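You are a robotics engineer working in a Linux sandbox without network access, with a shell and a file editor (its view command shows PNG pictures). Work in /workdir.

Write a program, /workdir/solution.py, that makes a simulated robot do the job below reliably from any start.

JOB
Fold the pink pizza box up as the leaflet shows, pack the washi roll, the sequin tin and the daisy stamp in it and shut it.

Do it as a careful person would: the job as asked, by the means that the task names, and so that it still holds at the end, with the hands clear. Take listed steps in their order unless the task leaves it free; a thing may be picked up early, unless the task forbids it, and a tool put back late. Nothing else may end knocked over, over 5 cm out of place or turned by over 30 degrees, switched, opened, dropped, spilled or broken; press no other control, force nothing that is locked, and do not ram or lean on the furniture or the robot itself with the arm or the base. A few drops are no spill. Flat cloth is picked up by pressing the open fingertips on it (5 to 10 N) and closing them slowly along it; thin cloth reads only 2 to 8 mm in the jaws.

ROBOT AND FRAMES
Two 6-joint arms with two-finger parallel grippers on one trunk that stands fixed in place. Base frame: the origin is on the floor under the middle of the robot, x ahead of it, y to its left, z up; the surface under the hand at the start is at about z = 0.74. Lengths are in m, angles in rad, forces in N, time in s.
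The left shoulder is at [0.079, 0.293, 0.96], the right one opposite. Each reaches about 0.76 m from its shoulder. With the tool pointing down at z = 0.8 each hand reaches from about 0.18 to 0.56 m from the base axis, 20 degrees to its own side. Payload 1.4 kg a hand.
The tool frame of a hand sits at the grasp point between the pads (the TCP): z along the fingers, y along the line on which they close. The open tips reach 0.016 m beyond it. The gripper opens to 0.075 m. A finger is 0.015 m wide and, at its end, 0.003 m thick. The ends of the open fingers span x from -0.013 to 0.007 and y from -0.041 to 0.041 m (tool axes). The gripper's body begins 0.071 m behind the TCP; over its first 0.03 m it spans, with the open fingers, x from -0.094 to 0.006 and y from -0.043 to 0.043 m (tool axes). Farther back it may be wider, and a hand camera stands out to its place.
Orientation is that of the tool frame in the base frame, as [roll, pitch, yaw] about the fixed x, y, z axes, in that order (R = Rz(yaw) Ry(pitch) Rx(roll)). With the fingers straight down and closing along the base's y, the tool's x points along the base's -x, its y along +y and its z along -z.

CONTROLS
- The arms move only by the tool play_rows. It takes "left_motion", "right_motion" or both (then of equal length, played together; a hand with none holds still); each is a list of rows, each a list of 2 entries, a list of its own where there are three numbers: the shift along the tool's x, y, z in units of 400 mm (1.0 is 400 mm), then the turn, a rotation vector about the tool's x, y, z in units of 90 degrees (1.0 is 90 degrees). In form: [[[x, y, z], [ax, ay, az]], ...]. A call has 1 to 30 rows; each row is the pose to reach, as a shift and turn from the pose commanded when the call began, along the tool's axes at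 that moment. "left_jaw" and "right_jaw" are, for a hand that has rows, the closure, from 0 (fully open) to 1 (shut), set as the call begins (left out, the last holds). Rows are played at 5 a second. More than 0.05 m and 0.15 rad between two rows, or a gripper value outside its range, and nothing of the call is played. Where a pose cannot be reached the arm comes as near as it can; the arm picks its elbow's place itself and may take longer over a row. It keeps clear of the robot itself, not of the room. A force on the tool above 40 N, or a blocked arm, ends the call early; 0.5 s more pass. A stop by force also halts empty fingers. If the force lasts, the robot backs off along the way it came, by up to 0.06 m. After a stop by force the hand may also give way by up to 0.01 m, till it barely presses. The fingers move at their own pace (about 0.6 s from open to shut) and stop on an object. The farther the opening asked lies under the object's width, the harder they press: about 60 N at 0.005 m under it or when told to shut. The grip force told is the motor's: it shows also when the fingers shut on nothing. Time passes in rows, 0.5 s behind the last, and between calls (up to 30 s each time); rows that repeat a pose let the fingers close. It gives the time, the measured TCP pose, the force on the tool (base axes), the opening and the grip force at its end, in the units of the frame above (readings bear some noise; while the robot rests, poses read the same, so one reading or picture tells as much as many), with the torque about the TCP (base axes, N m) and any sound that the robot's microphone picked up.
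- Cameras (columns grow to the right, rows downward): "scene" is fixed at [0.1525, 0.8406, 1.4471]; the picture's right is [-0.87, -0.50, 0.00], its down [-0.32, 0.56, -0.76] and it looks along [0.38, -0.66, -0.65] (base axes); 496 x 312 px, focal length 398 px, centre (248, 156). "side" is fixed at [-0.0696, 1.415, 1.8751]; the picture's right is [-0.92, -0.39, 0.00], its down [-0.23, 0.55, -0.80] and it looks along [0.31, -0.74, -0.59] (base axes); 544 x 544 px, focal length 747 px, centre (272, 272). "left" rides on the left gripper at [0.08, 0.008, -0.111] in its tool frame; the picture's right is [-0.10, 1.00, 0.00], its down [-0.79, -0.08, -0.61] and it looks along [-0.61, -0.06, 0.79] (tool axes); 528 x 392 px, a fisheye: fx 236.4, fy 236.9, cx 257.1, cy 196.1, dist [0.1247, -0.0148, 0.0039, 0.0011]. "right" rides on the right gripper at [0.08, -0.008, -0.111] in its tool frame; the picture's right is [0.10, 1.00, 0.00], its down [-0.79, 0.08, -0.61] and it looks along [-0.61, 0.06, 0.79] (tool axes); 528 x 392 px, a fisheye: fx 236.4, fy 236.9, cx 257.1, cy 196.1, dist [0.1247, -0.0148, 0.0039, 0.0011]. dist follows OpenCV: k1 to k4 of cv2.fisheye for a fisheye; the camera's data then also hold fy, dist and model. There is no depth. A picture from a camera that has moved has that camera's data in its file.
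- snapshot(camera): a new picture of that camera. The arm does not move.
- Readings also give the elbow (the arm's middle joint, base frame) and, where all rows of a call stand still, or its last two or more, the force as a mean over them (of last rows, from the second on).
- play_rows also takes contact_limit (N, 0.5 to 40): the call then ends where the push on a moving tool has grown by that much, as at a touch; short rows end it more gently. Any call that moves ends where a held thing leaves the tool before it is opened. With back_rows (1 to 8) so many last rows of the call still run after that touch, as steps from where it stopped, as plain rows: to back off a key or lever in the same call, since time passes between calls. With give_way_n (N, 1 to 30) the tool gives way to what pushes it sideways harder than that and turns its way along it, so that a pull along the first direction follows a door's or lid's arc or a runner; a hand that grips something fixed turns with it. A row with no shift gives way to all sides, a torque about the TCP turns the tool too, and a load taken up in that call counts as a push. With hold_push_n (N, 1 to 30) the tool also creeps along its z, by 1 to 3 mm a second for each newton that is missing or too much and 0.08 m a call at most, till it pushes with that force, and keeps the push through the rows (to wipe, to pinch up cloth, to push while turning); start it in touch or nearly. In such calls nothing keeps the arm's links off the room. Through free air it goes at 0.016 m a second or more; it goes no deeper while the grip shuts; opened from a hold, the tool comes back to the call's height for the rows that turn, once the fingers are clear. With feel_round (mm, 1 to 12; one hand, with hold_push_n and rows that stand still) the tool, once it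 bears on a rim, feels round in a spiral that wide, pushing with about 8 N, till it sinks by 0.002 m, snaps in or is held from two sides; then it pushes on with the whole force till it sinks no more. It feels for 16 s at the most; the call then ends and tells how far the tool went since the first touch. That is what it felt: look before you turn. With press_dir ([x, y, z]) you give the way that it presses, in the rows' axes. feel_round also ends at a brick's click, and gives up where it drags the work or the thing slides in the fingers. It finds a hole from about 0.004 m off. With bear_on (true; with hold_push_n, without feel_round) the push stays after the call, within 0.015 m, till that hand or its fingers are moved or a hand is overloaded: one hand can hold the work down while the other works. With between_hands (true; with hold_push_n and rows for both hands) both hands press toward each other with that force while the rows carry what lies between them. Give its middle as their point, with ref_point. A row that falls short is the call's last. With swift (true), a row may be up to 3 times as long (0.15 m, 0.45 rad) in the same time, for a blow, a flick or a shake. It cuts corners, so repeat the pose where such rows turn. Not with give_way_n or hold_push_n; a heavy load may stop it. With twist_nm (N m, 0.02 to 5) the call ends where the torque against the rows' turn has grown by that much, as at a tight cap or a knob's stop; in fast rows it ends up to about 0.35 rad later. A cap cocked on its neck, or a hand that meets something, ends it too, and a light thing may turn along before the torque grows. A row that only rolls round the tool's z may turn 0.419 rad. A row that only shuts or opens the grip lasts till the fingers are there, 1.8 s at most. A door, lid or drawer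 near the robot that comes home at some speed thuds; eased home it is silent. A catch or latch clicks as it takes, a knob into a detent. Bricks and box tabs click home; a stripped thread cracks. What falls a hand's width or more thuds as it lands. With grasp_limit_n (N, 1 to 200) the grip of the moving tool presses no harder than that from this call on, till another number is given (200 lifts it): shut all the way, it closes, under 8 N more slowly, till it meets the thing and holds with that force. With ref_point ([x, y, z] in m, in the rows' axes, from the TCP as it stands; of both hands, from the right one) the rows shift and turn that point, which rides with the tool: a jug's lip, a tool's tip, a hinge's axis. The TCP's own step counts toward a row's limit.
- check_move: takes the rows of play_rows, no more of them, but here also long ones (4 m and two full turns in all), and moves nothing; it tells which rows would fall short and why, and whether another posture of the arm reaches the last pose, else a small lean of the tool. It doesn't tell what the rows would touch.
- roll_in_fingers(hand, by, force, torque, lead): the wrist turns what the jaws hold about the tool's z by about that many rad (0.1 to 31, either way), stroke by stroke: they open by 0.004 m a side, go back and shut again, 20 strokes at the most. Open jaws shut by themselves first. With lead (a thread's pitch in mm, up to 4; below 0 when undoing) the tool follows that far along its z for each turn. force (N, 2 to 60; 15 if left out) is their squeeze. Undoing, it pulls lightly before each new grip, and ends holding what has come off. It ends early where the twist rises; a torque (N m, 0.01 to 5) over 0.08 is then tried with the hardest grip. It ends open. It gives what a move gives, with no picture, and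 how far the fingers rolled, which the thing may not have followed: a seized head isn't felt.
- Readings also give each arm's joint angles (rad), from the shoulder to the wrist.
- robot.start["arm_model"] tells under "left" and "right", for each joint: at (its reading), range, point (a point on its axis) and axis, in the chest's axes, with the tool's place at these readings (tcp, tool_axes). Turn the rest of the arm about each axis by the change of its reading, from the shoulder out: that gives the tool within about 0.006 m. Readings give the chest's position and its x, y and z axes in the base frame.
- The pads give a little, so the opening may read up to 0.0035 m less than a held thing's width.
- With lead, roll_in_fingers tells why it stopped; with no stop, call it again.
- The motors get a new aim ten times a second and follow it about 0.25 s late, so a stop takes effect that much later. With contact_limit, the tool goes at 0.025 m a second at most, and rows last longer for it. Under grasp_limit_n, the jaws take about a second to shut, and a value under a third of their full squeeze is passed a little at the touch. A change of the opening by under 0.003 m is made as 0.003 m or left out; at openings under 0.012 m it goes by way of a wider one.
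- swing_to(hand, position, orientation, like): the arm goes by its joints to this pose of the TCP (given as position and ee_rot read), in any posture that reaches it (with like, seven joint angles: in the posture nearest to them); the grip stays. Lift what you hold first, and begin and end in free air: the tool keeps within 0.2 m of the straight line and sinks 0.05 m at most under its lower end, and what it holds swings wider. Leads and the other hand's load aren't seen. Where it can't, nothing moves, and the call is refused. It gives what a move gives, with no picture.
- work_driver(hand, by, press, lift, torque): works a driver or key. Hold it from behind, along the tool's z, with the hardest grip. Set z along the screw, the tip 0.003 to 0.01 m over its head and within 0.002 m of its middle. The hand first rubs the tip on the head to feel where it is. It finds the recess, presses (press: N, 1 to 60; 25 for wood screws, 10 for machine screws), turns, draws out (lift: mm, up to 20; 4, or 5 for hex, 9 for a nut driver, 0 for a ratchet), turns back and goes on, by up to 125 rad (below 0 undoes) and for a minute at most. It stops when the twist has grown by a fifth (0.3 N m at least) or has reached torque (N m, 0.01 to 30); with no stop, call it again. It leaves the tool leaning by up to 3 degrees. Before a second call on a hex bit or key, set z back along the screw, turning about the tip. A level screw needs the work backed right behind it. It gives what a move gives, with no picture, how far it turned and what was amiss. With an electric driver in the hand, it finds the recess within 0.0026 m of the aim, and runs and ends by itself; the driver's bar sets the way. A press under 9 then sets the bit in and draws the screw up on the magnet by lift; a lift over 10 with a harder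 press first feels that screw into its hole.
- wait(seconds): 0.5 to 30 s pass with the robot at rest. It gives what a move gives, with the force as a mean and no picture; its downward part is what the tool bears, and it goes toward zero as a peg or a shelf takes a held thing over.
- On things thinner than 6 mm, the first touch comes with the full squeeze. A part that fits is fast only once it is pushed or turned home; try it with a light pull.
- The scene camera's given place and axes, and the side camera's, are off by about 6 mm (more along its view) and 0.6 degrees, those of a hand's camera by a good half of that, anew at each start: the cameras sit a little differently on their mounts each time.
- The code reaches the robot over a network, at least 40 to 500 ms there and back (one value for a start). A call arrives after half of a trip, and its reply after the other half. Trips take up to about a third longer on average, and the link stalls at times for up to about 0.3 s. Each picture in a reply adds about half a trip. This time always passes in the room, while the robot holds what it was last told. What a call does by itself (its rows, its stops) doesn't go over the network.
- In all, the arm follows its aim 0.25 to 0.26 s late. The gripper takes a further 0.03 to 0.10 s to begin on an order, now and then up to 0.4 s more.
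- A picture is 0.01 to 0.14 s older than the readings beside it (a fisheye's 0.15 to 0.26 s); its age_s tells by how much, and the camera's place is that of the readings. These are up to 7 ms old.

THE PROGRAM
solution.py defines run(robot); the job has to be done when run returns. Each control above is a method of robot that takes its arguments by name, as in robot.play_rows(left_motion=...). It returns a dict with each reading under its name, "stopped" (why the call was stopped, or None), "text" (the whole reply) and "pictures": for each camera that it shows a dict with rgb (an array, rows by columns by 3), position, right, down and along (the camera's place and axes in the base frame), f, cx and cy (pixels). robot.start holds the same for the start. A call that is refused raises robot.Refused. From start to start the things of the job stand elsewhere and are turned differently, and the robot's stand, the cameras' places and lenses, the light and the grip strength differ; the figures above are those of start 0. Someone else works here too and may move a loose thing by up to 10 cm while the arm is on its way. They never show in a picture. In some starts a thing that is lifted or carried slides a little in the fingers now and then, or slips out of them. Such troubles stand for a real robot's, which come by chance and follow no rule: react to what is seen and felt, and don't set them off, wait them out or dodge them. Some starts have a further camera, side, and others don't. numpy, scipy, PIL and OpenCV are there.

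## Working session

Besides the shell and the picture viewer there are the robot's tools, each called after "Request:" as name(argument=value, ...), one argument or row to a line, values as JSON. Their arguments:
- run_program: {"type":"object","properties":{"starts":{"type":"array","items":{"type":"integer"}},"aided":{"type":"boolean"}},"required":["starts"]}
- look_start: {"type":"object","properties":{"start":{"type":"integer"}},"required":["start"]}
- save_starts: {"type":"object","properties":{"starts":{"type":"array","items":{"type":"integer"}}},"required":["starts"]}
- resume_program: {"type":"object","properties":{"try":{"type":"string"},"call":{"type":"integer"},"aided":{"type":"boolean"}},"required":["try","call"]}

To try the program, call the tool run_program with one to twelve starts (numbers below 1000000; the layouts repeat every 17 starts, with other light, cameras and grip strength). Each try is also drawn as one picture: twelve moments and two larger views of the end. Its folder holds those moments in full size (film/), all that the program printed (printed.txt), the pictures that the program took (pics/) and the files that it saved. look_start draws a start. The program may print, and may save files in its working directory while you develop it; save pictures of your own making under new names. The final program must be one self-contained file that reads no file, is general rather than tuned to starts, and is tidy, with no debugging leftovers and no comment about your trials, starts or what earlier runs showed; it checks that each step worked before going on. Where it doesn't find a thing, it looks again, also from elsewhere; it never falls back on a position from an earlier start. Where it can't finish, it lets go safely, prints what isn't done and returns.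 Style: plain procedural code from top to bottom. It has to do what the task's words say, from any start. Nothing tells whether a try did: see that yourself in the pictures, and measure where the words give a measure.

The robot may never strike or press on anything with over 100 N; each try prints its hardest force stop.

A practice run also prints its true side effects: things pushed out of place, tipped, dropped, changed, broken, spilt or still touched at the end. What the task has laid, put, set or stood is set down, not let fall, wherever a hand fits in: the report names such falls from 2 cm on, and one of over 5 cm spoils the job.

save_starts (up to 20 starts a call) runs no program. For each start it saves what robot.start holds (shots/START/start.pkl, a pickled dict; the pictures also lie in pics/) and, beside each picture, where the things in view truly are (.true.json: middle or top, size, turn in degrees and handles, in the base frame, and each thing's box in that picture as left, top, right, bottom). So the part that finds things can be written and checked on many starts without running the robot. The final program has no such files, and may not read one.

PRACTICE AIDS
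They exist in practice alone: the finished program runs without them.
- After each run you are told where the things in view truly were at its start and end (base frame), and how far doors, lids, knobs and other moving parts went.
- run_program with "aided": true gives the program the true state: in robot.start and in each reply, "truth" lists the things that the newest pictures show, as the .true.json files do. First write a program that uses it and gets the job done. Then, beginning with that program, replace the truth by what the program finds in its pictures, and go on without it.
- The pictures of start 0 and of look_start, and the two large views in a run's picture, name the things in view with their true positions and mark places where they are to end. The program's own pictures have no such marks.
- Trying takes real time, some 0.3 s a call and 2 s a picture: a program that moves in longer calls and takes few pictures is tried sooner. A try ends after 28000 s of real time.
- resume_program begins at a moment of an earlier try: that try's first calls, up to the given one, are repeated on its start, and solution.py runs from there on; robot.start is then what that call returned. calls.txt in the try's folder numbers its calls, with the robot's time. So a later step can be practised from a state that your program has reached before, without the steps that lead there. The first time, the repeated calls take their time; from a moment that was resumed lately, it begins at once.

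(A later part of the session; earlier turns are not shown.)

```bash
cd /workdir; ls runs | tail -10; for s in 1 4 9 14; do echo "== $s"; cat runs/080_start$s/trace.txt | cut -c1-220; done; wc -l src/*.py
```

```text
076_start0
077_start0
078_start0
079_start0
080_start1
080_start14
080_start3
080_start4
080_start5
080_start9
== 1
[5 4s] #0 find the box:  box 448,274,-7 est+6-5-0
      fits s93s98l85r96
[25 63s] #1 learn how the arms sit:  box 448,274,-7 est+5-5-0
      fits r82 r85 r84 r81 l84 l85 l92 l87
[90 204s] #2 fold the left side up: Ls=85 Rs=1 Lfe=-1 Lbe=-1 box 346,208,-85 est+2-4-0
      fits l88r93s89s91 l90r80s90s85 l95r87s80s88 l95r82s80s90 l93r82
   [118] ['left hand out of reach, approached as far as the arm can: row 13 (row 13: the arm would meet the other arm; short by 0.006 m and 0.017 rad)']
Tried to fold the right side up, but a move ended early: left hand out of reach, approached as far as the arm can.
   [120] ['left hand out of reach, approached as far as the arm can: row 1 (row 1: the arm would meet the other arm; short by 0.011 m and 0.035 rad)']
[170 411s] #3 fold the right side up: Ls=84 Rs=83 Rfe=-1 Lbe=-1 Rbe=-1 Lw=1 box 342,210,-91 est+2-4-1
      fits r74 l92r44l93r60 s81s94l84r55 r74 l86r43 l89r78
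[199 487s] #4 fold the left front ear in: Ls=85 Rs=82 Lfe=86 Rfe=-1 Lbe=-1 Rbe=-1 fw=-1 top=1 in=1 box 399,373,-151 est+4-2-0
      fits l59r70 l62r66
[217 539s] #5 fold the right front ear in: Ls=85 Rs=84 Lfe=85 Rfe=88 Lbe=-1 Rbe=-1 top=1 in=1 box 400,374,-151 est+3-2-0
      fits l68r76
[247 620s] #6 fold the left back ear in: Ls=85 Rs=84 Lfe=85 Rfe=88 Lbe=86 box 371,322,-13 est+4-4-1
      fits l70r75 l78r77
[275 689s] #7 fold the right back ear in: Ls=85 Rs=85 Lfe=85 Rfe=88 Lbe=86 Rbe=82 box 370,333,-9 est+4-4-0
      fits l77r72 l78r76
[294 745s] #8 fold the front wall up: Ls=84 Rs=85 Lfe=86 Rfe=88 Lbe=86 Rbe=81 fw=49 Lw=1 box 370,334,-9 est+4-4-0
      fits l78r32
   [303] ['right hand out of reach, approached as far as the arm can: row 4 (row 4: the arm would meet the other arm; short by 0.006 m and 0.017 rad)']
Tried to roll the inner wall over, but a move ended early: right hand out of reach, approached as far as the arm can.
   [304] ['left hand out of reach, approached as far as the arm can: row 1 (row 1: the arm would meet the other arm; short by 0.008 m and 0.017 rad)']
   [305] ['left hand out of reach, approached as far as the arm can: row 1 (row 1: the arm would meet the other arm; short by 0.016 m and 0.017 rad)']
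   [306] ['right hand out of reach, approached as far as the arm can: row 1 (row 1: the arm would meet the other arm; short by 0.008 m and 0.017 rad)']
   [334] ['heard: click, click']
[352 877s] #9 roll the inner wall over: Ls=89 Rs=89 Lbe=86 Rbe=81 top=81 Lw=1 box 342,199,4 est+5-2-1
      fits s83s79l87r67 l84r82 l87r84
[369 925s] #10 fold the back wall up: Ls=89 Rs=89 Lfe=90 Rfe=90 Lbe=87 Rbe=84 fw=90 top=82 in=99 bw=36 flap=2 box 455,181,32 est+0-0-0
      fits l81 l69
[388 981s] #11 fold the left wing in: Ls=89 Rs=89 Lfe=90 Rfe=90 Lbe=87 Rbe=84 fw=90 top=81 in=99 bw=35 flap=1 box 456,191,33 tilt 8 est+3-5-0
      fits l66r24 l82r39
   [398] ['left hand out of reach, approached as far as the arm can: row 4 (row 4: the arm would meet the other arm; short by 0.002 m and 0.07 rad)']
Tried to fold the right wing in, but a move ended early: left hand out of reach, approached as far as the arm can.
   [400] ['left hand out of reach, approached as far as the arm can: row 1 (row 1: the arm would meet the other arm; short by 0.008 m and 0.017 rad)']
   [401] ['right hand out of reach, approached as far as the arm can: row 1 (row 1: the arm would meet the other arm; short by 0.009 m and 0.035 rad)']
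[431 1090s] #12 fold the right wing in: Ls=89 Rs=89 Lfe=90 Lbe=86 Rbe=84 fw=90 top=80 in=101 bw=35 Rw=90 box 401,190,62 tilt 1 est+5-4-1
      fits l91r51 s59s48l75r57s47s51l89r60 l90r55 l80r47l81r44
[448 1141s] #13 fold the flap in: Ls=89 Rs=89 Lfe=90 Lbe=86 Rbe=84 fw=90 top=78 in=102 bw=35 Lw=89 flap=61 box 428,192,8 tilt 1 est+3-5-0
      fits l80r35 l76r40
   [465] ['stopped: stopped in row 8 (right hand): the held thing left the tool; the commanded pose is now the measured one', 'stopped in row 8 (right hand): the held thing left the tool; the commanded pose is now the me
Tried to pack the washi roll, but a move ended early: stopped in row 8 (right hand): the held thing left the tool; the commanded pose is now the measured one.
[498 1242s] #14 pack the washi roll: Lfe=90 Lbe=86 Rbe=83 fw=90 top=78 bw=32 lid=12 Lw=89 Rw=90 flap=61 box 347,163,12 est+3-2-0 wa(-2,38,11 e+4-3) se(10,-341,12 e-1-7) da(85,-344,13 e+1-7)
      fits l87r60 s66s76l62r50 l81r56
[518 1283s] #15 pack the sequin tin: Lfe=90 Lbe=86 Rbe=83 fw=90 top=78 bw=32 lid=12 Lw=89 Rw=90 flap=61 box 348,164,12 est+3-3-0 wa(-3,38,11 e+4-3) se(-30,-5,11 e+5-3) da(85,-344,13 e-0-8)
      fits l80r51
[541 1329s] #16 pack the daisy stamp: Lfe=90 Lbe=86 Rbe=83 fw=90 top=78 bw=32 lid=12 Lw=89 Rw=90 flap=61 box 348,164,12 est+3-3-0 wa(-3,38,11 e+5-4) se(-29,-5,11 e+4-3) da(25,-11,12 e+7-6)
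      fits l81r75
[577 1425s] #17 shut the lid: Ls=89 Rs=89 Lbe=90 fw=90 top=81 in=98 bw=89 lid=91 Lw=89 Rw=90 flap=89 box 413,178,9 est+5-4-1 wa(-3,38,11) se(-29,-6,11) da(25,-12,12)
      fits l83r53 l79r89
== 4
[5 3s] #0 find the box:  box 273,241,-45 est+0+2-0
      fits s90s86l92r84
[25 63s] #1 learn how the arms sit:  box 273,241,-45 est-4+2-0
      fits r86 r89 r85 r81 l88 l78 l92 l92
[68 166s] #2 fold the left side up: Ls=84 Rs=1 Lfe=-1 Lbe=-1 box 348,199,-86 est-3+4+0
      fits l85r83s93s89 l89r77s86s86 l94r77
Tried to fold the right side up, but the card wasn't between the fingers.
Tried to fold the right side up, but the card wasn't between the fingers.
[167 424s] #3 fold the right side up: Ls=84 Rs=83 Rfe=-1 Lbe=-1 Rbe=-1 box 351,228,-89 est-4+4-0
      fits r71 s60s66l74r55s92s90l93r79 r73 s64s63l76r50s93s87l91r77 r71 l96r44l89r57 l90r83
[196 500s] #4 fold the left front ear in: Ls=84 Rs=83 Lfe=86 Rfe=-1 Rbe=-1 top=1 box 409,365,-153 est-5+5+1
      fits l67r61 l67r70
[214 551s] #5 fold the right front ear in: Ls=84 Rs=85 Lfe=86 Rfe=87 Rbe=-1 top=1 box 410,366,-153 est-5+6+1
      fits l67r71
[244 634s] #6 fold the left back ear in: Ls=85 Rs=85 Lfe=86 Rfe=87 Lbe=86 box 379,323,-13 est-4+4+1
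      fits l62r77 l77r70
[262 684s] #7 fold the right back ear in: Ls=85 Rs=85 Lfe=86 Rfe=87 Lbe=86 Rbe=86 box 378,325,-12 est-4+4+1
      fits l72r76
[281 740s] #8 fold the front wall up: Ls=84 Rs=85 Lfe=87 Lbe=86 Rbe=86 fw=50 top=1 box 378,325,-12 est-5+4+0
      fits l74r47
   [310] ['heard: click, click']
[328 854s] #9 roll the inner wall over: Ls=89 Rs=89 Lbe=86 Rbe=86 top=89 box 344,188,2 est-1+4+1
      fits l48r57 l84r76 l85r77
[345 903s] #10 fold the back wall up: Ls=89 Rs=89 Lfe=90 Rfe=90 Lbe=87 Rbe=86 fw=90 top=89 in=91 bw=42 flap=2 box 471,169,30 est-2+7+1
      fits l83 l78
[364 959s] #11 fold the left wing in: Ls=89 Rs=89 Lfe=90 Rfe=90 Lbe=87 Rbe=86 fw=90 top=89 in=92 bw=42 flap=-1 box 462,187,32 tilt 8 est-2+5+0
      fits l65r28 l83r34
[382 1009s] #12 fold the right wing in: Ls=89 Rs=89 Lfe=90 Rfe=90 Lbe=87 Rbe=86 fw=90 top=89 in=92 bw=41 Rw=90 box 399,178,61 tilt 1 est-0+4+1
      fits l87r62 l86r56
[400 1057s] #13 fold the flap in: Ls=89 Rs=89 Lfe=90 Rfe=90 Lbe=87 Rbe=86 fw=90 top=89 in=92 bw=35 flap=64 box 431,179,7 est+1+3+1
      fits l83r27 l82r45
[427 1116s] #14 pack the washi roll: Lfe=90 Lbe=87 Rbe=86 fw=89 top=88 bw=34 Lw=89 Rw=89 flap=64 box 350,150,11 est-2+3+0 wa(-2,40,11 e-1+3) se(-37,-238,12 e-1+1) da(36,-250,13 e+3+5)
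      fits l87r73 l87r79
[447 1157s] #15 pack the sequin tin: Lfe=90 Lbe=87 Rbe=86 fw=89 top=88 bw=34 Lw=89 Rw=89 flap=64 box 350,150,11 est-0+3+1 wa(-2,40,11 e-2+3) se(-27,-5,11 e-1+3) da(38,-251,13 e+2+4)
      fits l85r62
[467 1198s] #16 pack the daisy stamp: Lfe=90 Lbe=87 Rbe=86 fw=89 top=88 bw=33 Lw=89 Rw=89 flap=64 box 351,152,11 est-1+1+1 wa(-2,40,11 e-2+2) se(-27,-5,11 e-1+3) da(27,-9,12 e+1+1)
      fits l89r86
[503 1296s] #17 shut the lid: Ls=89 Lfe=90 Lbe=90 Rbe=90 fw=89 top=87 in=92 bw=90 Lw=89 flap=89 box 422,168,8 est-1+4+0 wa(-3,40,11) se(-28,-6,11) da(27,-10,12)
      fits l81r55 l84r88
== 9
[5 5s] #0 find the box:  box 398,118,-132 est+0-5+0
      fits s94s90l90r93
[25 64s] #1 learn how the arms sit:  box 398,118,-132 est+1-2+0
      fits r84 r87 r87 r84 l93 l89 l85 l91
[79 189s] #2 fold the left side up: Ls=84 Rs=1 Lfe=-1 Lbe=-1 box 350,219,-91 est+1-2-0
      fits l96r83s87s93 l88r86s82s88 l87r86s82s89 l80r81
Tried to fold the right side up, but the card wasn't between the fingers.
   [127] ['stopped: stopped in row 10 (right hand): the held thing left the tool; the commanded pose is now the measured one', 'stopped in row 10 (right hand): the held thing left the tool; the commanded pose is now the 
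Tried to fold the right side up, but a move ended early: stopped in row 10 (right hand): the held thing left the tool; the commanded pose is now the measured one.
[179 445s] #3 fold the right side up: Ls=84 Rs=84 Rfe=-8 Rbe=-8 box 354,221,-89 est+0-4-0
      fits r74 s69s59l74r51s91s75l90r76 r72 s63s70l59r51s85s83l80r87 r71 l87r41 l79r76
[208 521s] #4 fold the left front ear in: Ls=85 Rs=84 Lfe=77 Rfe=-8 Rbe=-8 box 402,357,-143 est+0+1-1
      fits l55r65 l58r73
[236 594s] #5 fold the right front ear in: Ls=84 Rs=86 Lfe=77 Rfe=88 Rbe=-8 bw=-1 box 397,370,-153 est+1-2+0
      fits l56r69 l54r78
[266 675s] #6 fold the left back ear in: Ls=85 Rs=86 Lfe=77 Rfe=88 Lbe=87 Rbe=-8 box 366,331,-10 est-0-3-0
      fits l64r77 l68r79
Tried to fold the right back ear in, but it didn't hold.
[311 795s] #7 fold the right back ear in: Ls=85 Rs=78 Lfe=77 Rfe=88 Lbe=87 Rbe=81 box 365,335,-7 est+1-4-0
      fits l59r55l61r53 l63r53 l64r68l66r73
[330 852s] #8 fold the front wall up: Ls=79 Rs=78 Lfe=78 Rfe=88 Lbe=87 Rbe=81 fw=50 top=1 box 365,336,-7 est-0-4-0
      fits l85r22
   [361] ['stopped: stopped in row 2 (right hand): the arm was blocked (hand on something outside); the commanded pose is now the measured one', 'stops so far: 1', 'stopped in row 2 (right hand): the arm was blocked (han
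Tried to roll the inner wall over, but a move ended early: stopped in row 2 (right hand): the arm was blocked (hand on something outside); the commanded pose is now the measured one.
   [362] ['stops so far: 1']
   [363] ['stops so far: 1']
   [364] ['stops so far: 1']
   [365] ['stops so far: 1']
   [366] ['stops so far: 1']
   [367] ['stops so far: 1']
   [368] ['stops so far: 1']
   [369] ['stops so far: 1']
   [370] ['stops so far: 1']
   [375] ['stops so far: 1']
   [376] ['stops so far: 1']
   [377] ['stops so far: 1']
   [378] ['stops so far: 1']
   [379] ['stops so far: 1']
   [380] ['stops so far: 1']
   [381] ['stops so far: 1']
   [382] ['stops so far: 1']
   [383] ['stops so far: 1']
   [386] ['stops so far: 1']
   [387] ['stops so far: 1']
   [388] ['stops so far: 1']
   [389] ['stops so far: 1']
   [390] ['stops so far: 1']
   [391] ['stops so far: 1']
   [392] ['stops so far: 1']
   [393] ['stops so far: 1']
   [394] ['stops so far: 1']
   [395] ['stops so far: 1']
   [396] ['stops so far: 1']
   [397] ['stops so far: 1']
   [398] ['stops so far: 1']
   [399] ['stops so far: 1']
   [400] ['stops so far: 1']
   [401] ['stops so far: 1']
   [402] ['stops so far: 1']
   [403] ['stops so far: 1']
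   [404] ['stopped: stopped in row 2 (right hand): the arm was blocked (hand on something outside); the commanded pose is now the measured one', 'stops so far: 2', 'stopped in row 2 (right hand): the arm was blocked (han
Tried to roll the inner wall over, but a move ended early: stopped in row 2 (right hand): the arm was blocked (hand on something outside); the commanded pose is now the measured one.
   [405] ['stops so far: 2']
   [406] ['stops so far: 2']
   [407] ['stops so far: 2']
   [408] ['stops so far: 2']
   [409] ['stops so far: 2']
   [410] ['stops so far: 2']
   [411] ['stops so far: 2']
   [412] ['stops so far: 2']
   [413] ['stops so far: 2']
   [418] ['stops so far: 2']
   [419] ['stops so far: 2']
   [420] ['stops so far: 2']
   [421] ['stops so far: 2']
   [422] ['stops so far: 2']
   [423] ['stops so far: 2']
   [424] ['stops so far: 2']
   [425] ['stops so far: 2']
   [426] ['stops so far: 2']
   [429] ['stops so far: 2']
   [430] ['stops so far: 2']
   [431] ['stops so far: 2']
   [432] ['stopped: stopped in row 4 (left hand): the force on the tool passed its limit at 40 N (the readings are from after the stop); the commanded pose is now the mea', 'stops so far: 3, the hardest at 40 N', 'stoppe
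Tried to roll the inner wall over, but a move ended early: stopped in row 4 (left hand): the force on the tool passed its limit at 40 N (the readings are from after the stop); the commanded pose is now the measured one.
   [433] ['stops so far: 3, the hardest at 40 N']
   [434] ['stops so far: 3, the hardest at 40 N']
   [435] ['stops so far: 3, the hardest at 40 N']
   [436] ['stops so far: 3, the hardest at 40 N']
   [437] ['stops so far: 3, the hardest at 40 N']
   [438] ['stops so far: 3, the hardest at 40 N']
   [439] ['stops so far: 3, the hardest at 40 N']
   [440] ['stops so far: 3, the hardest at 40 N']
[440 1099s] #9 roll the inner wall over: Lbe=87 Rbe=80 fw=43 top=56 in=30 box 331,153,5 est+2+4-1
      fits l51r46 s45s72l86r72s67s90l87r79 l51r42 s65s52l35r58 l60r39
   [441] ['stops so far: 3, the hardest at 40 N']
   [442] ['left hand out of reach, approached as far as the arm can: row 1 (row 1: joint 4 at its end (1 is at the shoulder); short by 0.018 m and 0.0 rad)', 'stops so far: 3, the hardest at 40 N']
   [443] ['stops so far: 3, the hardest at 40 N']
   [444] ['stops so far: 3, the hardest at 40 N']
   [445] ['stops so far: 3, the hardest at 40 N']
   [446] ['stops so far: 3, the hardest at 40 N']
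   [447] ['stops so far: 3, the hardest at 40 N']
   [448] ['stops so far: 3, the hardest at 40 N']
== 14
[5 4s] #0 find the box:  box 460,279,-160 est+3+3+0
      fits s96s92l82r85
[25 67s] #1 learn how the arms sit:  box 460,279,-160 est+3+3+0
      fits r91 r89 r88 r88 l87 l90 l85 l78
[90 222s] #2 fold the left side up: Ls=84 Rs=1 Lfe=-1 Lbe=-1 box 352,213,-92 est+0+2-0
      fits l85r87s93s93 l84r90s78s72 l80r83s72s69 l78r83s71s70 l70r74
[129 336s] #3 fold the right side up: Ls=84 Rs=84 Lfe=-1 Rfe=-1 Lbe=-1 Rbe=-1 box 351,218,-90 est-0+2+0
      fits r77 l72r42 l79r76
[158 416s] #4 fold the left front ear in: Ls=85 Rs=84 Lfe=87 Rfe=-1 Lbe=-1 Rbe=-1 box 411,372,-154 est-1+3+1
      fits l75r69 l73r70
[176 469s] #5 fold the right front ear in: Ls=85 Rs=85 Lfe=87 Rfe=87 Rbe=-1 box 412,373,-154 est-0+4+1
      fits l68r70
[206 555s] #6 fold the left back ear in: Ls=85 Rs=85 Lfe=87 Rfe=87 Lbe=87 box 370,328,-11 est+0+3+0
      fits l67r74 l72r75
[224 609s] #7 fold the right back ear in: Ls=85 Rs=85 Lfe=87 Rfe=87 Lbe=87 Rbe=86 box 369,330,-10 est+0+2+0
      fits l72r69
[243 668s] #8 fold the front wall up: Ls=85 Rs=85 Lfe=88 Rfe=88 Lbe=87 Rbe=86 fw=50 top=1 box 369,330,-10 est+0+2+0
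      fits l78r52
   [272] ['heard: click, click']
[290 790s] #9 roll the inner wall over: Ls=89 Rs=89 Lbe=87 Rbe=86 fw=89 top=90 box 337,189,3 est+1+3-0
      fits l67r62 l82r61 l86r67
[307 840s] #10 fold the back wall up: Ls=89 Rs=89 Lfe=90 Rfe=90 Lbe=88 Rbe=87 fw=90 top=90 in=91 bw=43 flap=2 box 465,170,31 est+1+3+0
      fits l71 l67
[326 899s] #11 fold the left wing in: Ls=89 Rs=89 Lfe=90 Rfe=90 Lbe=88 Rbe=87 fw=90 top=90 in=91 bw=43 flap=-1 box 459,189,32 tilt 7 est+1+2+0
      fits l56r55 l77r40
[344 954s] #12 fold the right wing in: Ls=89 Rs=89 Lfe=90 Rfe=90 Lbe=88 Rbe=87 fw=90 top=89 in=91 bw=40 Rw=89 box 401,177,61 tilt 1 est+2+1+0
      fits l84r65 l83r75
[362 1003s] #13 fold the flap in: Ls=89 Rs=89 Lfe=90 Rfe=90 Lbe=88 Rbe=87 fw=90 top=89 in=91 bw=36 flap=64 box 428,181,8 tilt 1 est+3+0-0
      fits l62r44 l69r55
[389 1065s] #14 pack the washi roll: Lfe=90 Lbe=88 Rbe=87 fw=89 top=88 bw=35 Lw=90 Rw=89 flap=64 box 347,152,12 est-2+1-0 wa(-4,35,11 e+2+2) se(121,-251,12 e+2+3) da(48,-268,13 e+5+3)
      fits l80r73 l64r43
[409 1111s] #15 pack the sequin tin: Lfe=90 Lbe=88 Rbe=87 fw=89 top=88 bw=35 Lw=90 Rw=89 flap=64 box 347,152,12 est-0+2-1 wa(-4,35,11 e+1+2) se(-30,-14,11 e+2+1) da(49,-267,13 e+5+3)
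      fits l69r56
Tried to pack the daisy stamp, but the daisy stamp doesn't show under the hand.
Tried to pack the daisy stamp, but the hand can't get at the daisy stamp.
Tried to pack the daisy stamp, but the daisy stamp doesn't show under the hand.
[509 1325s] #16 pack the daisy stamp: Lfe=90 Lbe=88 Rbe=87 fw=89 top=88 bw=35 Lw=90 Rw=89 flap=64 box 347,152,12 est-0+1-1 wa(-4,35,11 e+2+2) se(-30,-14,11 e+2+1) da(49,-267,13 e+5+2)
      fits s70s40l61r55 s67s42l64r56
  159 src/10_arm.py
  131 src/20_state.py
  122 src/30_move.py
   78 src/40_box.py
  190 src/50_see.py
   51 src/60_hand.py
  121 src/62_look.py
   84 src/65_drag.py
  157 src/70_fold.py
  203 src/75_goods.py
  356 src/80_steps.py
   66 src/90_run.py
 1718 total
```

```bash
cd /workdir; cat src/10_arm.py src/20_state.py src/30_move.py
```

```text
from contextlib import suppress
from types import SimpleNamespace

import cv2
import numpy as np
from scipy.ndimage import gaussian_filter, map_coordinates
from scipy.spatial.transform import Rotation

MM = 0.001
DEG = np.pi / 180
TABLE = 0.74
HANDS = {"left": 1, "right": -1}
X, Y, Z = np.eye(3)


class Trouble(Exception):
    """A step could not be done."""


class Slip(Trouble):
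    """The robot felt what it held leave the fingers."""


# ---------------------------------------------------------------- poses

def turn(axis, angle):
    """Rotation by an angle about a unit axis."""
    x, y, z = axis
    k = np.array([[0, -z, y], [z, 0, -x], [-y, x, 0]])
    return np.eye(3) + np.sin(angle) * k + (1 - np.cos(angle)) * k @ k


def spin(vector):
    """Rotation by a rotation vector."""
    angle = np.linalg.norm(vector)
    return turn(np.asarray(vector) / angle, angle) if angle > 1e-12 else np.eye(3)


def unspin(rot):
    return Rotation.from_matrix(rot).as_rotvec()


def unit(v):
    return np.asarray(v, float) / np.linalg.norm(v)


def pose(at=(0, 0, 0), rot=np.eye(3)):
    m = np.eye(4)
    m[:3, :3], m[:3, 3] = rot, at
    return m


def inverse(m):
    return pose(-m[:3, :3].T @ m[:3, 3], m[:3, :3].T)


def apply(m, points):
    return np.asarray(points) @ m[:3, :3].T + m[:3, 3]


def nudge(six):
    return pose(six[:3], spin(six[3:]))


def shifted(m, by):
    return pose(m[:3, 3] + by, m[:3, :3])


def between(a, b, step=0.02, swing=0.1):
    """Poses on the straight way from a (left out) to b."""
    shift, twist = b[:3, 3] - a[:3, 3], unspin(a[:3, :3].T @ b[:3, :3])
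    n = int(max(np.linalg.norm(shift) / step, np.linalg.norm(twist) / swing)) + 1
    return [pose(a[:3, 3] + shift * k / n, a[:3, :3] @ spin(twist * k / n)) for k in range(1, n + 1)]


def through(poses, step=0.02, swing=0.1):
    return [m for a, b in zip(poses, poses[1:]) for m in between(a, b, step, swing)]


# ---------------------------------------------------------------- the arms
# A hand's pose is that of the middle between its fingertips, with the tool's axes.

DOWN = np.diag([-1.0, 1, -1])
UPPER_ARM, FOREARM, WRIST_LINK = 0.264, np.array([0.245, 0, 0.06]), 0.074
WRIST_TO_TIP = np.array([0.044, 0, 0.1823])
TIP_TO_TCP = pose((0, 0, -0.016))
JOINT_RANGE = np.array([[-2.58, 3.01], [-1.53, 2.05], [0.25, 3.05], [-1.53, 1.53], [0.04, 3.1], [-2.05, 2.05]])
LINK_MASSES = [(1, 1.47, (0, 0, 0.13)), (2, 0.98, (0.12, 0, 0.055)), (3, 0.47, (0.03, 0, -0.06)),
               (4, 0.4, (0, 0, -0.01)), (5, 0.55, (0.005, 0, 0.07))]
STIFFNESS = np.array([80.0, 80, 80, 10, 10, 10])
BACKLASH = np.array([0.003, 0.0012, 0.0004, 0.0008, 0.001, 0.002])


def arm_base(hand):
    return np.array([0.06, 0.3 * HANDS[hand], 0.96])


def links(hand, q):
    """Place and rotation of each joint's link, and the joints' axes."""
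    side = HANDS[hand]
    r0 = turn(Z, -side * q[0])
    r1 = r0 @ turn(Y, q[1])
    r2 = r1 @ turn(Y, q[2] - np.pi / 2)
    r3 = r2 @ turn(Y, q[3] - np.pi / 2)
    r4 = r3 @ turn(X, side * (q[4] - np.pi / 2))
    r5 = r4 @ turn(Z, side * q[5]) @ DOWN
    p0 = arm_base(hand)
    p1 = p0 + r0[:, 0] * 0.02
    p2 = p1 + r1[:, 2] * UPPER_ARM
    p3 = p2 + r2 @ FOREARM
    p4 = p3 - r3[:, 2] * WRIST_LINK
    axes = np.array([-side * Z, r0[:, 1], r0[:, 1], r0[:, 1], side * r3[:, 0], side * r4[:, 2]])
    return np.array([p0, p1, p2, p3, p4, p4]), (r0, r1, r2, r3, r4, r5), axes


def forward(hand, q):
    places, rots, _ = links(hand, q)
    return pose(places[5] + rots[5] @ WRIST_TO_TIP, rots[5])


def jacobian(hand, q):
    """Speed of the fingertips for each joint."""
    places, rots, axes = links(hand, q)
    return np.cross(axes, places[5] + rots[5] @ WRIST_TO_TIP - places).T


def weight_torques(hand, q):
    places, rots, axes = links(hand, q)
    torques = np.zeros(6)
    for link, mass, middle in LINK_MASSES:
        arm = places[link] + rots[link] @ middle - places[:link + 1]
        torques[:link + 1] += 9.81 * mass * (arm[:, 0] * axes[:link + 1, 1] - arm[:, 1] * axes[:link + 1, 0])
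    return torques


def joints_for(hand, tip):
    """Joint angles for a pose; beyond reach, the elbow comes out under its range."""
    side = HANDS[hand]
    wrist = tip[:3, 3] - tip[:3, :3] @ WRIST_TO_TIP - arm_base(hand)
    heading = np.arctan2(wrist[1], wrist[0])
    m = turn(Z, -heading) @ tip[:3, :3] @ DOWN
    pitch, lean, roll = np.arctan2(m[0, 2], m[2, 2]), np.arcsin(np.clip(-m[1, 2], -1, 1)), np.arctan2(m[1, 0], m[1, 1])
    out = np.hypot(wrist[0], wrist[1]) - 0.02 + WRIST_LINK * np.sin(pitch)
    up = wrist[2] + WRIST_LINK * np.cos(pitch)
    fore = np.linalg.norm(FOREARM)
    cosine = (out ** 2 + up ** 2 - UPPER_ARM ** 2 - fore ** 2) / (2 * UPPER_ARM * fore)
    bend = np.arccos(np.clip(cosine, -1, 1)) - max(cosine - 1, 0)
    shoulder = np.arctan2(out, up) - np.arctan2(fore * np.sin(bend), UPPER_ARM + fore * np.cos(bend))
    elbow = bend + np.arctan2(FOREARM[2], FOREARM[0])
    return np.array([-side * heading, shoulder, elbow, pitch - shoulder - elbow + np.pi,
                     np.pi / 2 + side * lean, side * roll])


def joint_room(hand, tip):
    """How far (rad) the tightest joint is from its end; a nearly straight elbow counts as tight."""
    q = joints_for(hand, tip)
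    room = np.minimum(q - JOINT_RANGE[:, 0], JOINT_RANGE[:, 1] - q)
    room[2] = min(room[2], 0.5 * (q[2] - JOINT_RANGE[2, 0]))
    return room.min()
# ---------------------------------------------------------------- what is known
# One Kalman filter holds each arm's errors, the fixed cameras' errors, the box's place and its creases.

HINGES = ["left side", "right side", "left front ear", "right front ear", "left back ear", "right back ear",
          "front wall", "wall top", "inner wall", "back wall", "lid", "left wing", "right wing", "flap", "floor"]
ARM_ERRORS = {
    "zero": ([0, 0, 0, 0, 0, 0], [0.015, 0.015, 0.015, 0.025, 0.025, 0.025]),
    "sag": ([0.001, 0.0007, 0.0013, 0.006, 0.018, 0.005], [1e-5, 0.0006, 0.001, 0.005, 0.012, 0.005]),
    "base": ([0] * 6, [0.004] * 3 + [0.008] * 3),
    "mount": ([0] * 6, [0.003] * 3 + [0.006] * 3),
    "drift": ([0] * 6, [0.0012] * 3 + [0.003] * 3)}
UNKNOWNS = {(hand, name): prior for hand in HANDS for name, prior in ARM_ERRORS.items()}
UNKNOWNS.update({camera: ([0] * 6, [0.007] * 3 + [0.011] * 3) for camera in ("scene", "side")})
UNKNOWNS["box"] = ([0] * 3, [0.02, 0.02, 0.1])
UNKNOWNS.update({hinge: ([0], [0.1 * DEG]) for hinge in HINGES})
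ENDS = np.cumsum([len(mean) for mean, _ in UNKNOWNS.values()])
SLOT = {key: np.arange(end - len(mean), end) for (key, (mean, _)), end in zip(UNKNOWNS.items(), ENDS)}
HINGE_SLOTS = np.concatenate([SLOT[hinge] for hinge in HINGES])


def read_tcp(reply, hand):
    return pose(reply[hand + "_position"], Rotation.from_euler("xyz", reply[hand + "_ee_rot"]).as_matrix())


def given_camera(picture):
    return pose(picture["position"], np.array([picture["right"], picture["down"], picture["along"]]).T)


def new_rig(robot):
    start = robot.start
    rig = SimpleNamespace(robot=robot, reply=start, ordered={}, heading={}, mount={}, aim={}, jaw={}, push={}, things={}, heard="")
    rig.x = np.concatenate([mean for mean, _ in UNKNOWNS.values()]).astype(float)
    rig.cov = np.diag(np.concatenate([spread for _, spread in UNKNOWNS.values()]) ** 2)
    rig.fixed_cameras = [name for name in ("scene", "side") if name in start["pictures"]]
    for hand in HANDS:
        rig.ordered[hand] = read_tcp(start, hand)
        rig.heading[hand] = np.zeros(6)
        rig.jaw[hand] = 0.0
        rig.push[hand] = np.zeros(3)
        rig.mount[hand] = TIP_TO_TCP @ inverse(rig.ordered[hand]) @ given_camera(start["pictures"][hand])
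        rig.aim[hand] = tip_pose(rig, hand)
    return rig


def read_joints(rig, hand):
    return joints_for(hand, read_tcp(rig.reply, hand) @ inverse(TIP_TO_TCP))


def base_error(x, hand):
    about = pose(arm_base(hand))
    return about @ nudge(x[SLOT[hand, "base"]]) @ inverse(about)


def joint_error(x, hand, q, heading, push):
    load = weight_torques(hand, q) - jacobian(hand, q).T @ push
    return x[SLOT[hand, "zero"]] + x[SLOT[hand, "sag"]] * load - BACKLASH * heading


def true_tip(x, hand, q, heading, push):
    tip = base_error(x, hand) @ forward(hand, q + joint_error(x, hand, q, heading, push))
    drift = x[SLOT[hand, "drift"]]
    return pose(tip[:3, 3] + drift[:3], spin(drift[3:]) @ tip[:3, :3])


def tip_pose(rig, hand):
    """Where the fingertips truly are."""
    return true_tip(rig.x, hand, read_joints(rig, hand), rig.heading[hand], rig.push[hand])


def motor_angles(rig, hand, tip, push):
    """What the joints read when the fingertips truly have this pose."""
    drift = rig.x[SLOT[hand, "drift"]]
    tip = pose(tip[:3, 3] - drift[:3], spin(-drift[3:]) @ tip[:3, :3])
    q = joints_for(hand, inverse(base_error(rig.x, hand)) @ tip)
    return q - joint_error(rig.x, hand, q, 0, push)


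def box_pose(x):
    """The box's frame: on the table under the middle of its floor, y toward the lid."""
    px, py, yaw = x[SLOT["box"]]
    return pose((px, py, TABLE), turn(Z, yaw))


def crease(rig, hinge):
    """A crease's angle in degrees."""
    return float(rig.x[SLOT[hinge][0]]) / DEG


def on_box(rig, x, y, z):
    """The place in the room of a point given in mm in the box's frame."""
    return apply(box_pose(rig.x), np.array([x, y, z]) * MM)


def bent(rig, angles, place=None):
    """The unknowns with some creases at other angles, and perhaps the box at another place (angles in degrees)."""
    x = rig.x.copy()
    for hinge, angle in angles.items():
        x[SLOT[hinge]] = angle * DEG
    if place is not None:
        x[SLOT["box"]] += way_to(rig, place)
    return x


def way_to(rig, place):
    """Shift and shortest turn from where the box lies to a place (x, y, yaw in degrees)."""
    way = np.array(place) * (1, 1, DEG) - rig.x[SLOT["box"]]
    way[2] = (way[2] + np.pi) % (2 * np.pi) - np.pi
    return way


def forget(rig, key, spread, value=None):
    """Make something uncertain again, around a new value if one is given."""
    slot = SLOT[key]
    rig.cov[slot, :] = 0
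    rig.cov[:, slot] = 0
    rig.cov[slot, slot] = np.square(spread)
    if value is not None:
        rig.x[slot] = value


def loosen(rig, key, spread):
    rig.cov[SLOT[key], SLOT[key]] += np.square(spread)


def fade_drift(rig, hand, keep):
    """What a picture showed of an arm's leftover error holds less the farther the arm moves."""
    slot = SLOT[hand, "drift"]
    rig.x[slot] *= keep
    rig.cov[slot, :] *= keep
    rig.cov[:, slot] *= keep
    loosen(rig, (hand, "drift"), np.array(ARM_ERRORS["drift"][1]) * np.sqrt(1 - keep ** 2))
# ---------------------------------------------------------------- moving

NO_PUSH = np.zeros(3)


def dead_band(hand, q):
    """How far each joint trails its order through friction."""
    return np.array([0.007, 0.014, 0.014, 0.014, 0.013, 0.013]) + [0, 0.001, 0, 0, 0, 0] * np.abs(weight_torques(hand, q))


def blend(a, b, share):
    twist = unspin(a[:3, :3].T @ b[:3, :3])
    return pose(a[:3, 3] + share * (b[:3, 3] - a[:3, 3]), a[:3, :3] @ spin(share * twist))


def play(rig, orders, jaws=None, **options):
    """Send TCP poses to the robot as rows, both hands in step."""
    count = max(len(path) for path in orders.values())
    paths = {hand: [rig.ordered[hand]] + path + path[-1:] * (count - len(path)) for hand, path in orders.items()}
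    steps = []
    for i in range(count):
        parts = max(len(between(path[i], path[i + 1], 0.048, 0.145)) for path in paths.values())
        for k in range(1, parts + 1):
            steps.append({hand: blend(path[i], path[i + 1], k / parts) for hand, path in paths.items()})
    for first in range(0, len(steps), 30):
        batch = steps[first:first + 30]
        call = dict(options)
        for hand in paths:
            back = inverse(rig.ordered[hand])
            rows = [back @ step[hand] for step in batch]
            call[hand + "_motion"] = [[(m[:3, 3] / 0.4).tolist(), (unspin(m[:3, :3]) / (np.pi / 2)).tolist()] for m in rows]
            if jaws and hand in jaws:
                call[hand + "_jaw"] = rig.jaw[hand] = float(jaws[hand])
        rig.reply = rig.robot.play_rows(**call)
        rig.heard += rig.reply.get("heard") or ""
        cause = rig.reply["stopped"] or next((key for key in rig.reply if "out of reach" in key), None)
        for hand in paths:
            rig.ordered[hand] = read_tcp(rig.reply, hand) if cause else batch[-1][hand]
            if cause:
                rig.push[hand] = NO_PUSH
                rig.aim[hand] = tip_pose(rig, hand)
        if cause:
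            raise (Slip if "left the tool" in cause else Trouble)(f"a move ended early: {cause}")


def follow(rig, paths, pushes=None, jaws=None, rest=1, **options):
    """Move the fingertips through poses, one a row, leading each joint by its friction.

    pushes gives a hand a force (base axes) to bear on what it touches: one to build up to, or one a row."""
    orders = {}
    for hand, path in paths.items():
        before = start = motor_angles(rig, hand, rig.aim[hand], rig.push[hand])
        forces = np.asarray((pushes or {}).get(hand, rig.push[hand]), float)
        if forces.ndim == 1:
            path = path + path[-1:] * (int(np.linalg.norm(forces - rig.push[hand]) / 2.5) - len(path))
            forces = np.linspace(rig.push[hand], forces, len(path) + 1)[1:]
        orders[hand] = []
        last = joints_for(hand, rig.aim[hand])
        for tip, force in zip(path, forces):
            if joint_room(hand, tip) < -0.02:
                raise Trouble(f"the {hand} arm can't reach {np.round(tip[:3, 3], 3)}")
            q, plain = motor_angles(rig, hand, tip, force), joints_for(hand, tip)
            heading = rig.heading[hand] = np.clip(rig.heading[hand] + (plain - last) / 0.002, -1, 1)
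            lead = heading * (dead_band(hand, q) + BACKLASH) + jacobian(hand, q).T @ force / STIFFNESS
            ordered = np.clip(q + lead, JOINT_RANGE[:, 0] + 0.01, JOINT_RANGE[:, 1] - 0.01)
            orders[hand].append(forward(hand, ordered) @ TIP_TO_TCP)
            before, last = q, plain
        orders[hand] += orders[hand][-1:] * rest
        rig.aim[hand], rig.push[hand] = path[-1], forces[-1]
        fade_drift(rig, hand, np.exp(-np.linalg.norm(before - start)))
    play(rig, orders, jaws, **options)


def go(rig, hand, *poses, jaw=None, push=None, step=0.02, swing=0.1, **options):
    """Move one hand along straight lines through the poses."""
    follow(rig, {hand: through([rig.aim[hand], *poses], step, swing)},
           None if push is None else {hand: push}, None if jaw is None else {hand: jaw}, **options)


def bear(rig, **pushes):
    """Change what the hands push with, where they are."""
    follow(rig, {hand: [rig.aim[hand]] for hand in pushes}, pushes)


def arc_by_joints(hand, a, b):
    """Poses from a (left out) to b with all joints turning evenly."""
    qa, qb = joints_for(hand, a), joints_for(hand, b)
    count = int(max(np.abs(qb - qa).max() / 0.11, np.linalg.norm(b[:3, 3] - a[:3, 3]) / 0.03)) + 1
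    return [forward(hand, qa + (qb - qa) * k / count) for k in range(1, count + 1)]


def reachable(hand, tip):
    """The pose itself, or one near it where a joint would run out."""
    margin = np.array([0.02, 0.02, 0.04, 0.02, 0.02, 0.02])
    return forward(hand, np.clip(joints_for(hand, tip), JOINT_RANGE[:, 0] + margin, JOINT_RANGE[:, 1] - margin))


def raised(hand, tip, height):
    """The same pose, no lower than a height over the table."""
    return reachable(hand, shifted(tip, Z * max(TABLE + height - tip[2, 3], 0)))


def travel_path(rig, hand, tip, height):
    """Up to a height over the table, across and down to a pose."""
    a, b = raised(hand, rig.aim[hand], height), raised(hand, tip, height)
    across = [raised(hand, m, height) for m in arc_by_joints(hand, a, b)]
    return [reachable(hand, m) for m in between(rig.aim[hand], a, 0.02) + across + between(b, tip, 0.02)]


def travel(rig, height=0.09, jaws=None, **tips):
    follow(rig, {hand: travel_path(rig, hand, tip, height) for hand, tip in tips.items()}, jaws=jaws, rest=2)


def insist(rig, *hands, most=6.0):
    """Push so much harder that the fingertips get to where they were sent."""
    pushes = {}
    for hand in hands:
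        speeds = jacobian(hand, read_joints(rig, hand))
        give = speeds / STIFFNESS @ speeds.T
        force = rig.push[hand] + np.linalg.solve(give + 0.001 * np.eye(3), (rig.aim[hand] - tip_pose(rig, hand))[:3, 3])
        pushes[hand] = force * min(most / (np.linalg.norm(force) + 1e-9), 1)
    bear(rig, **pushes)
```

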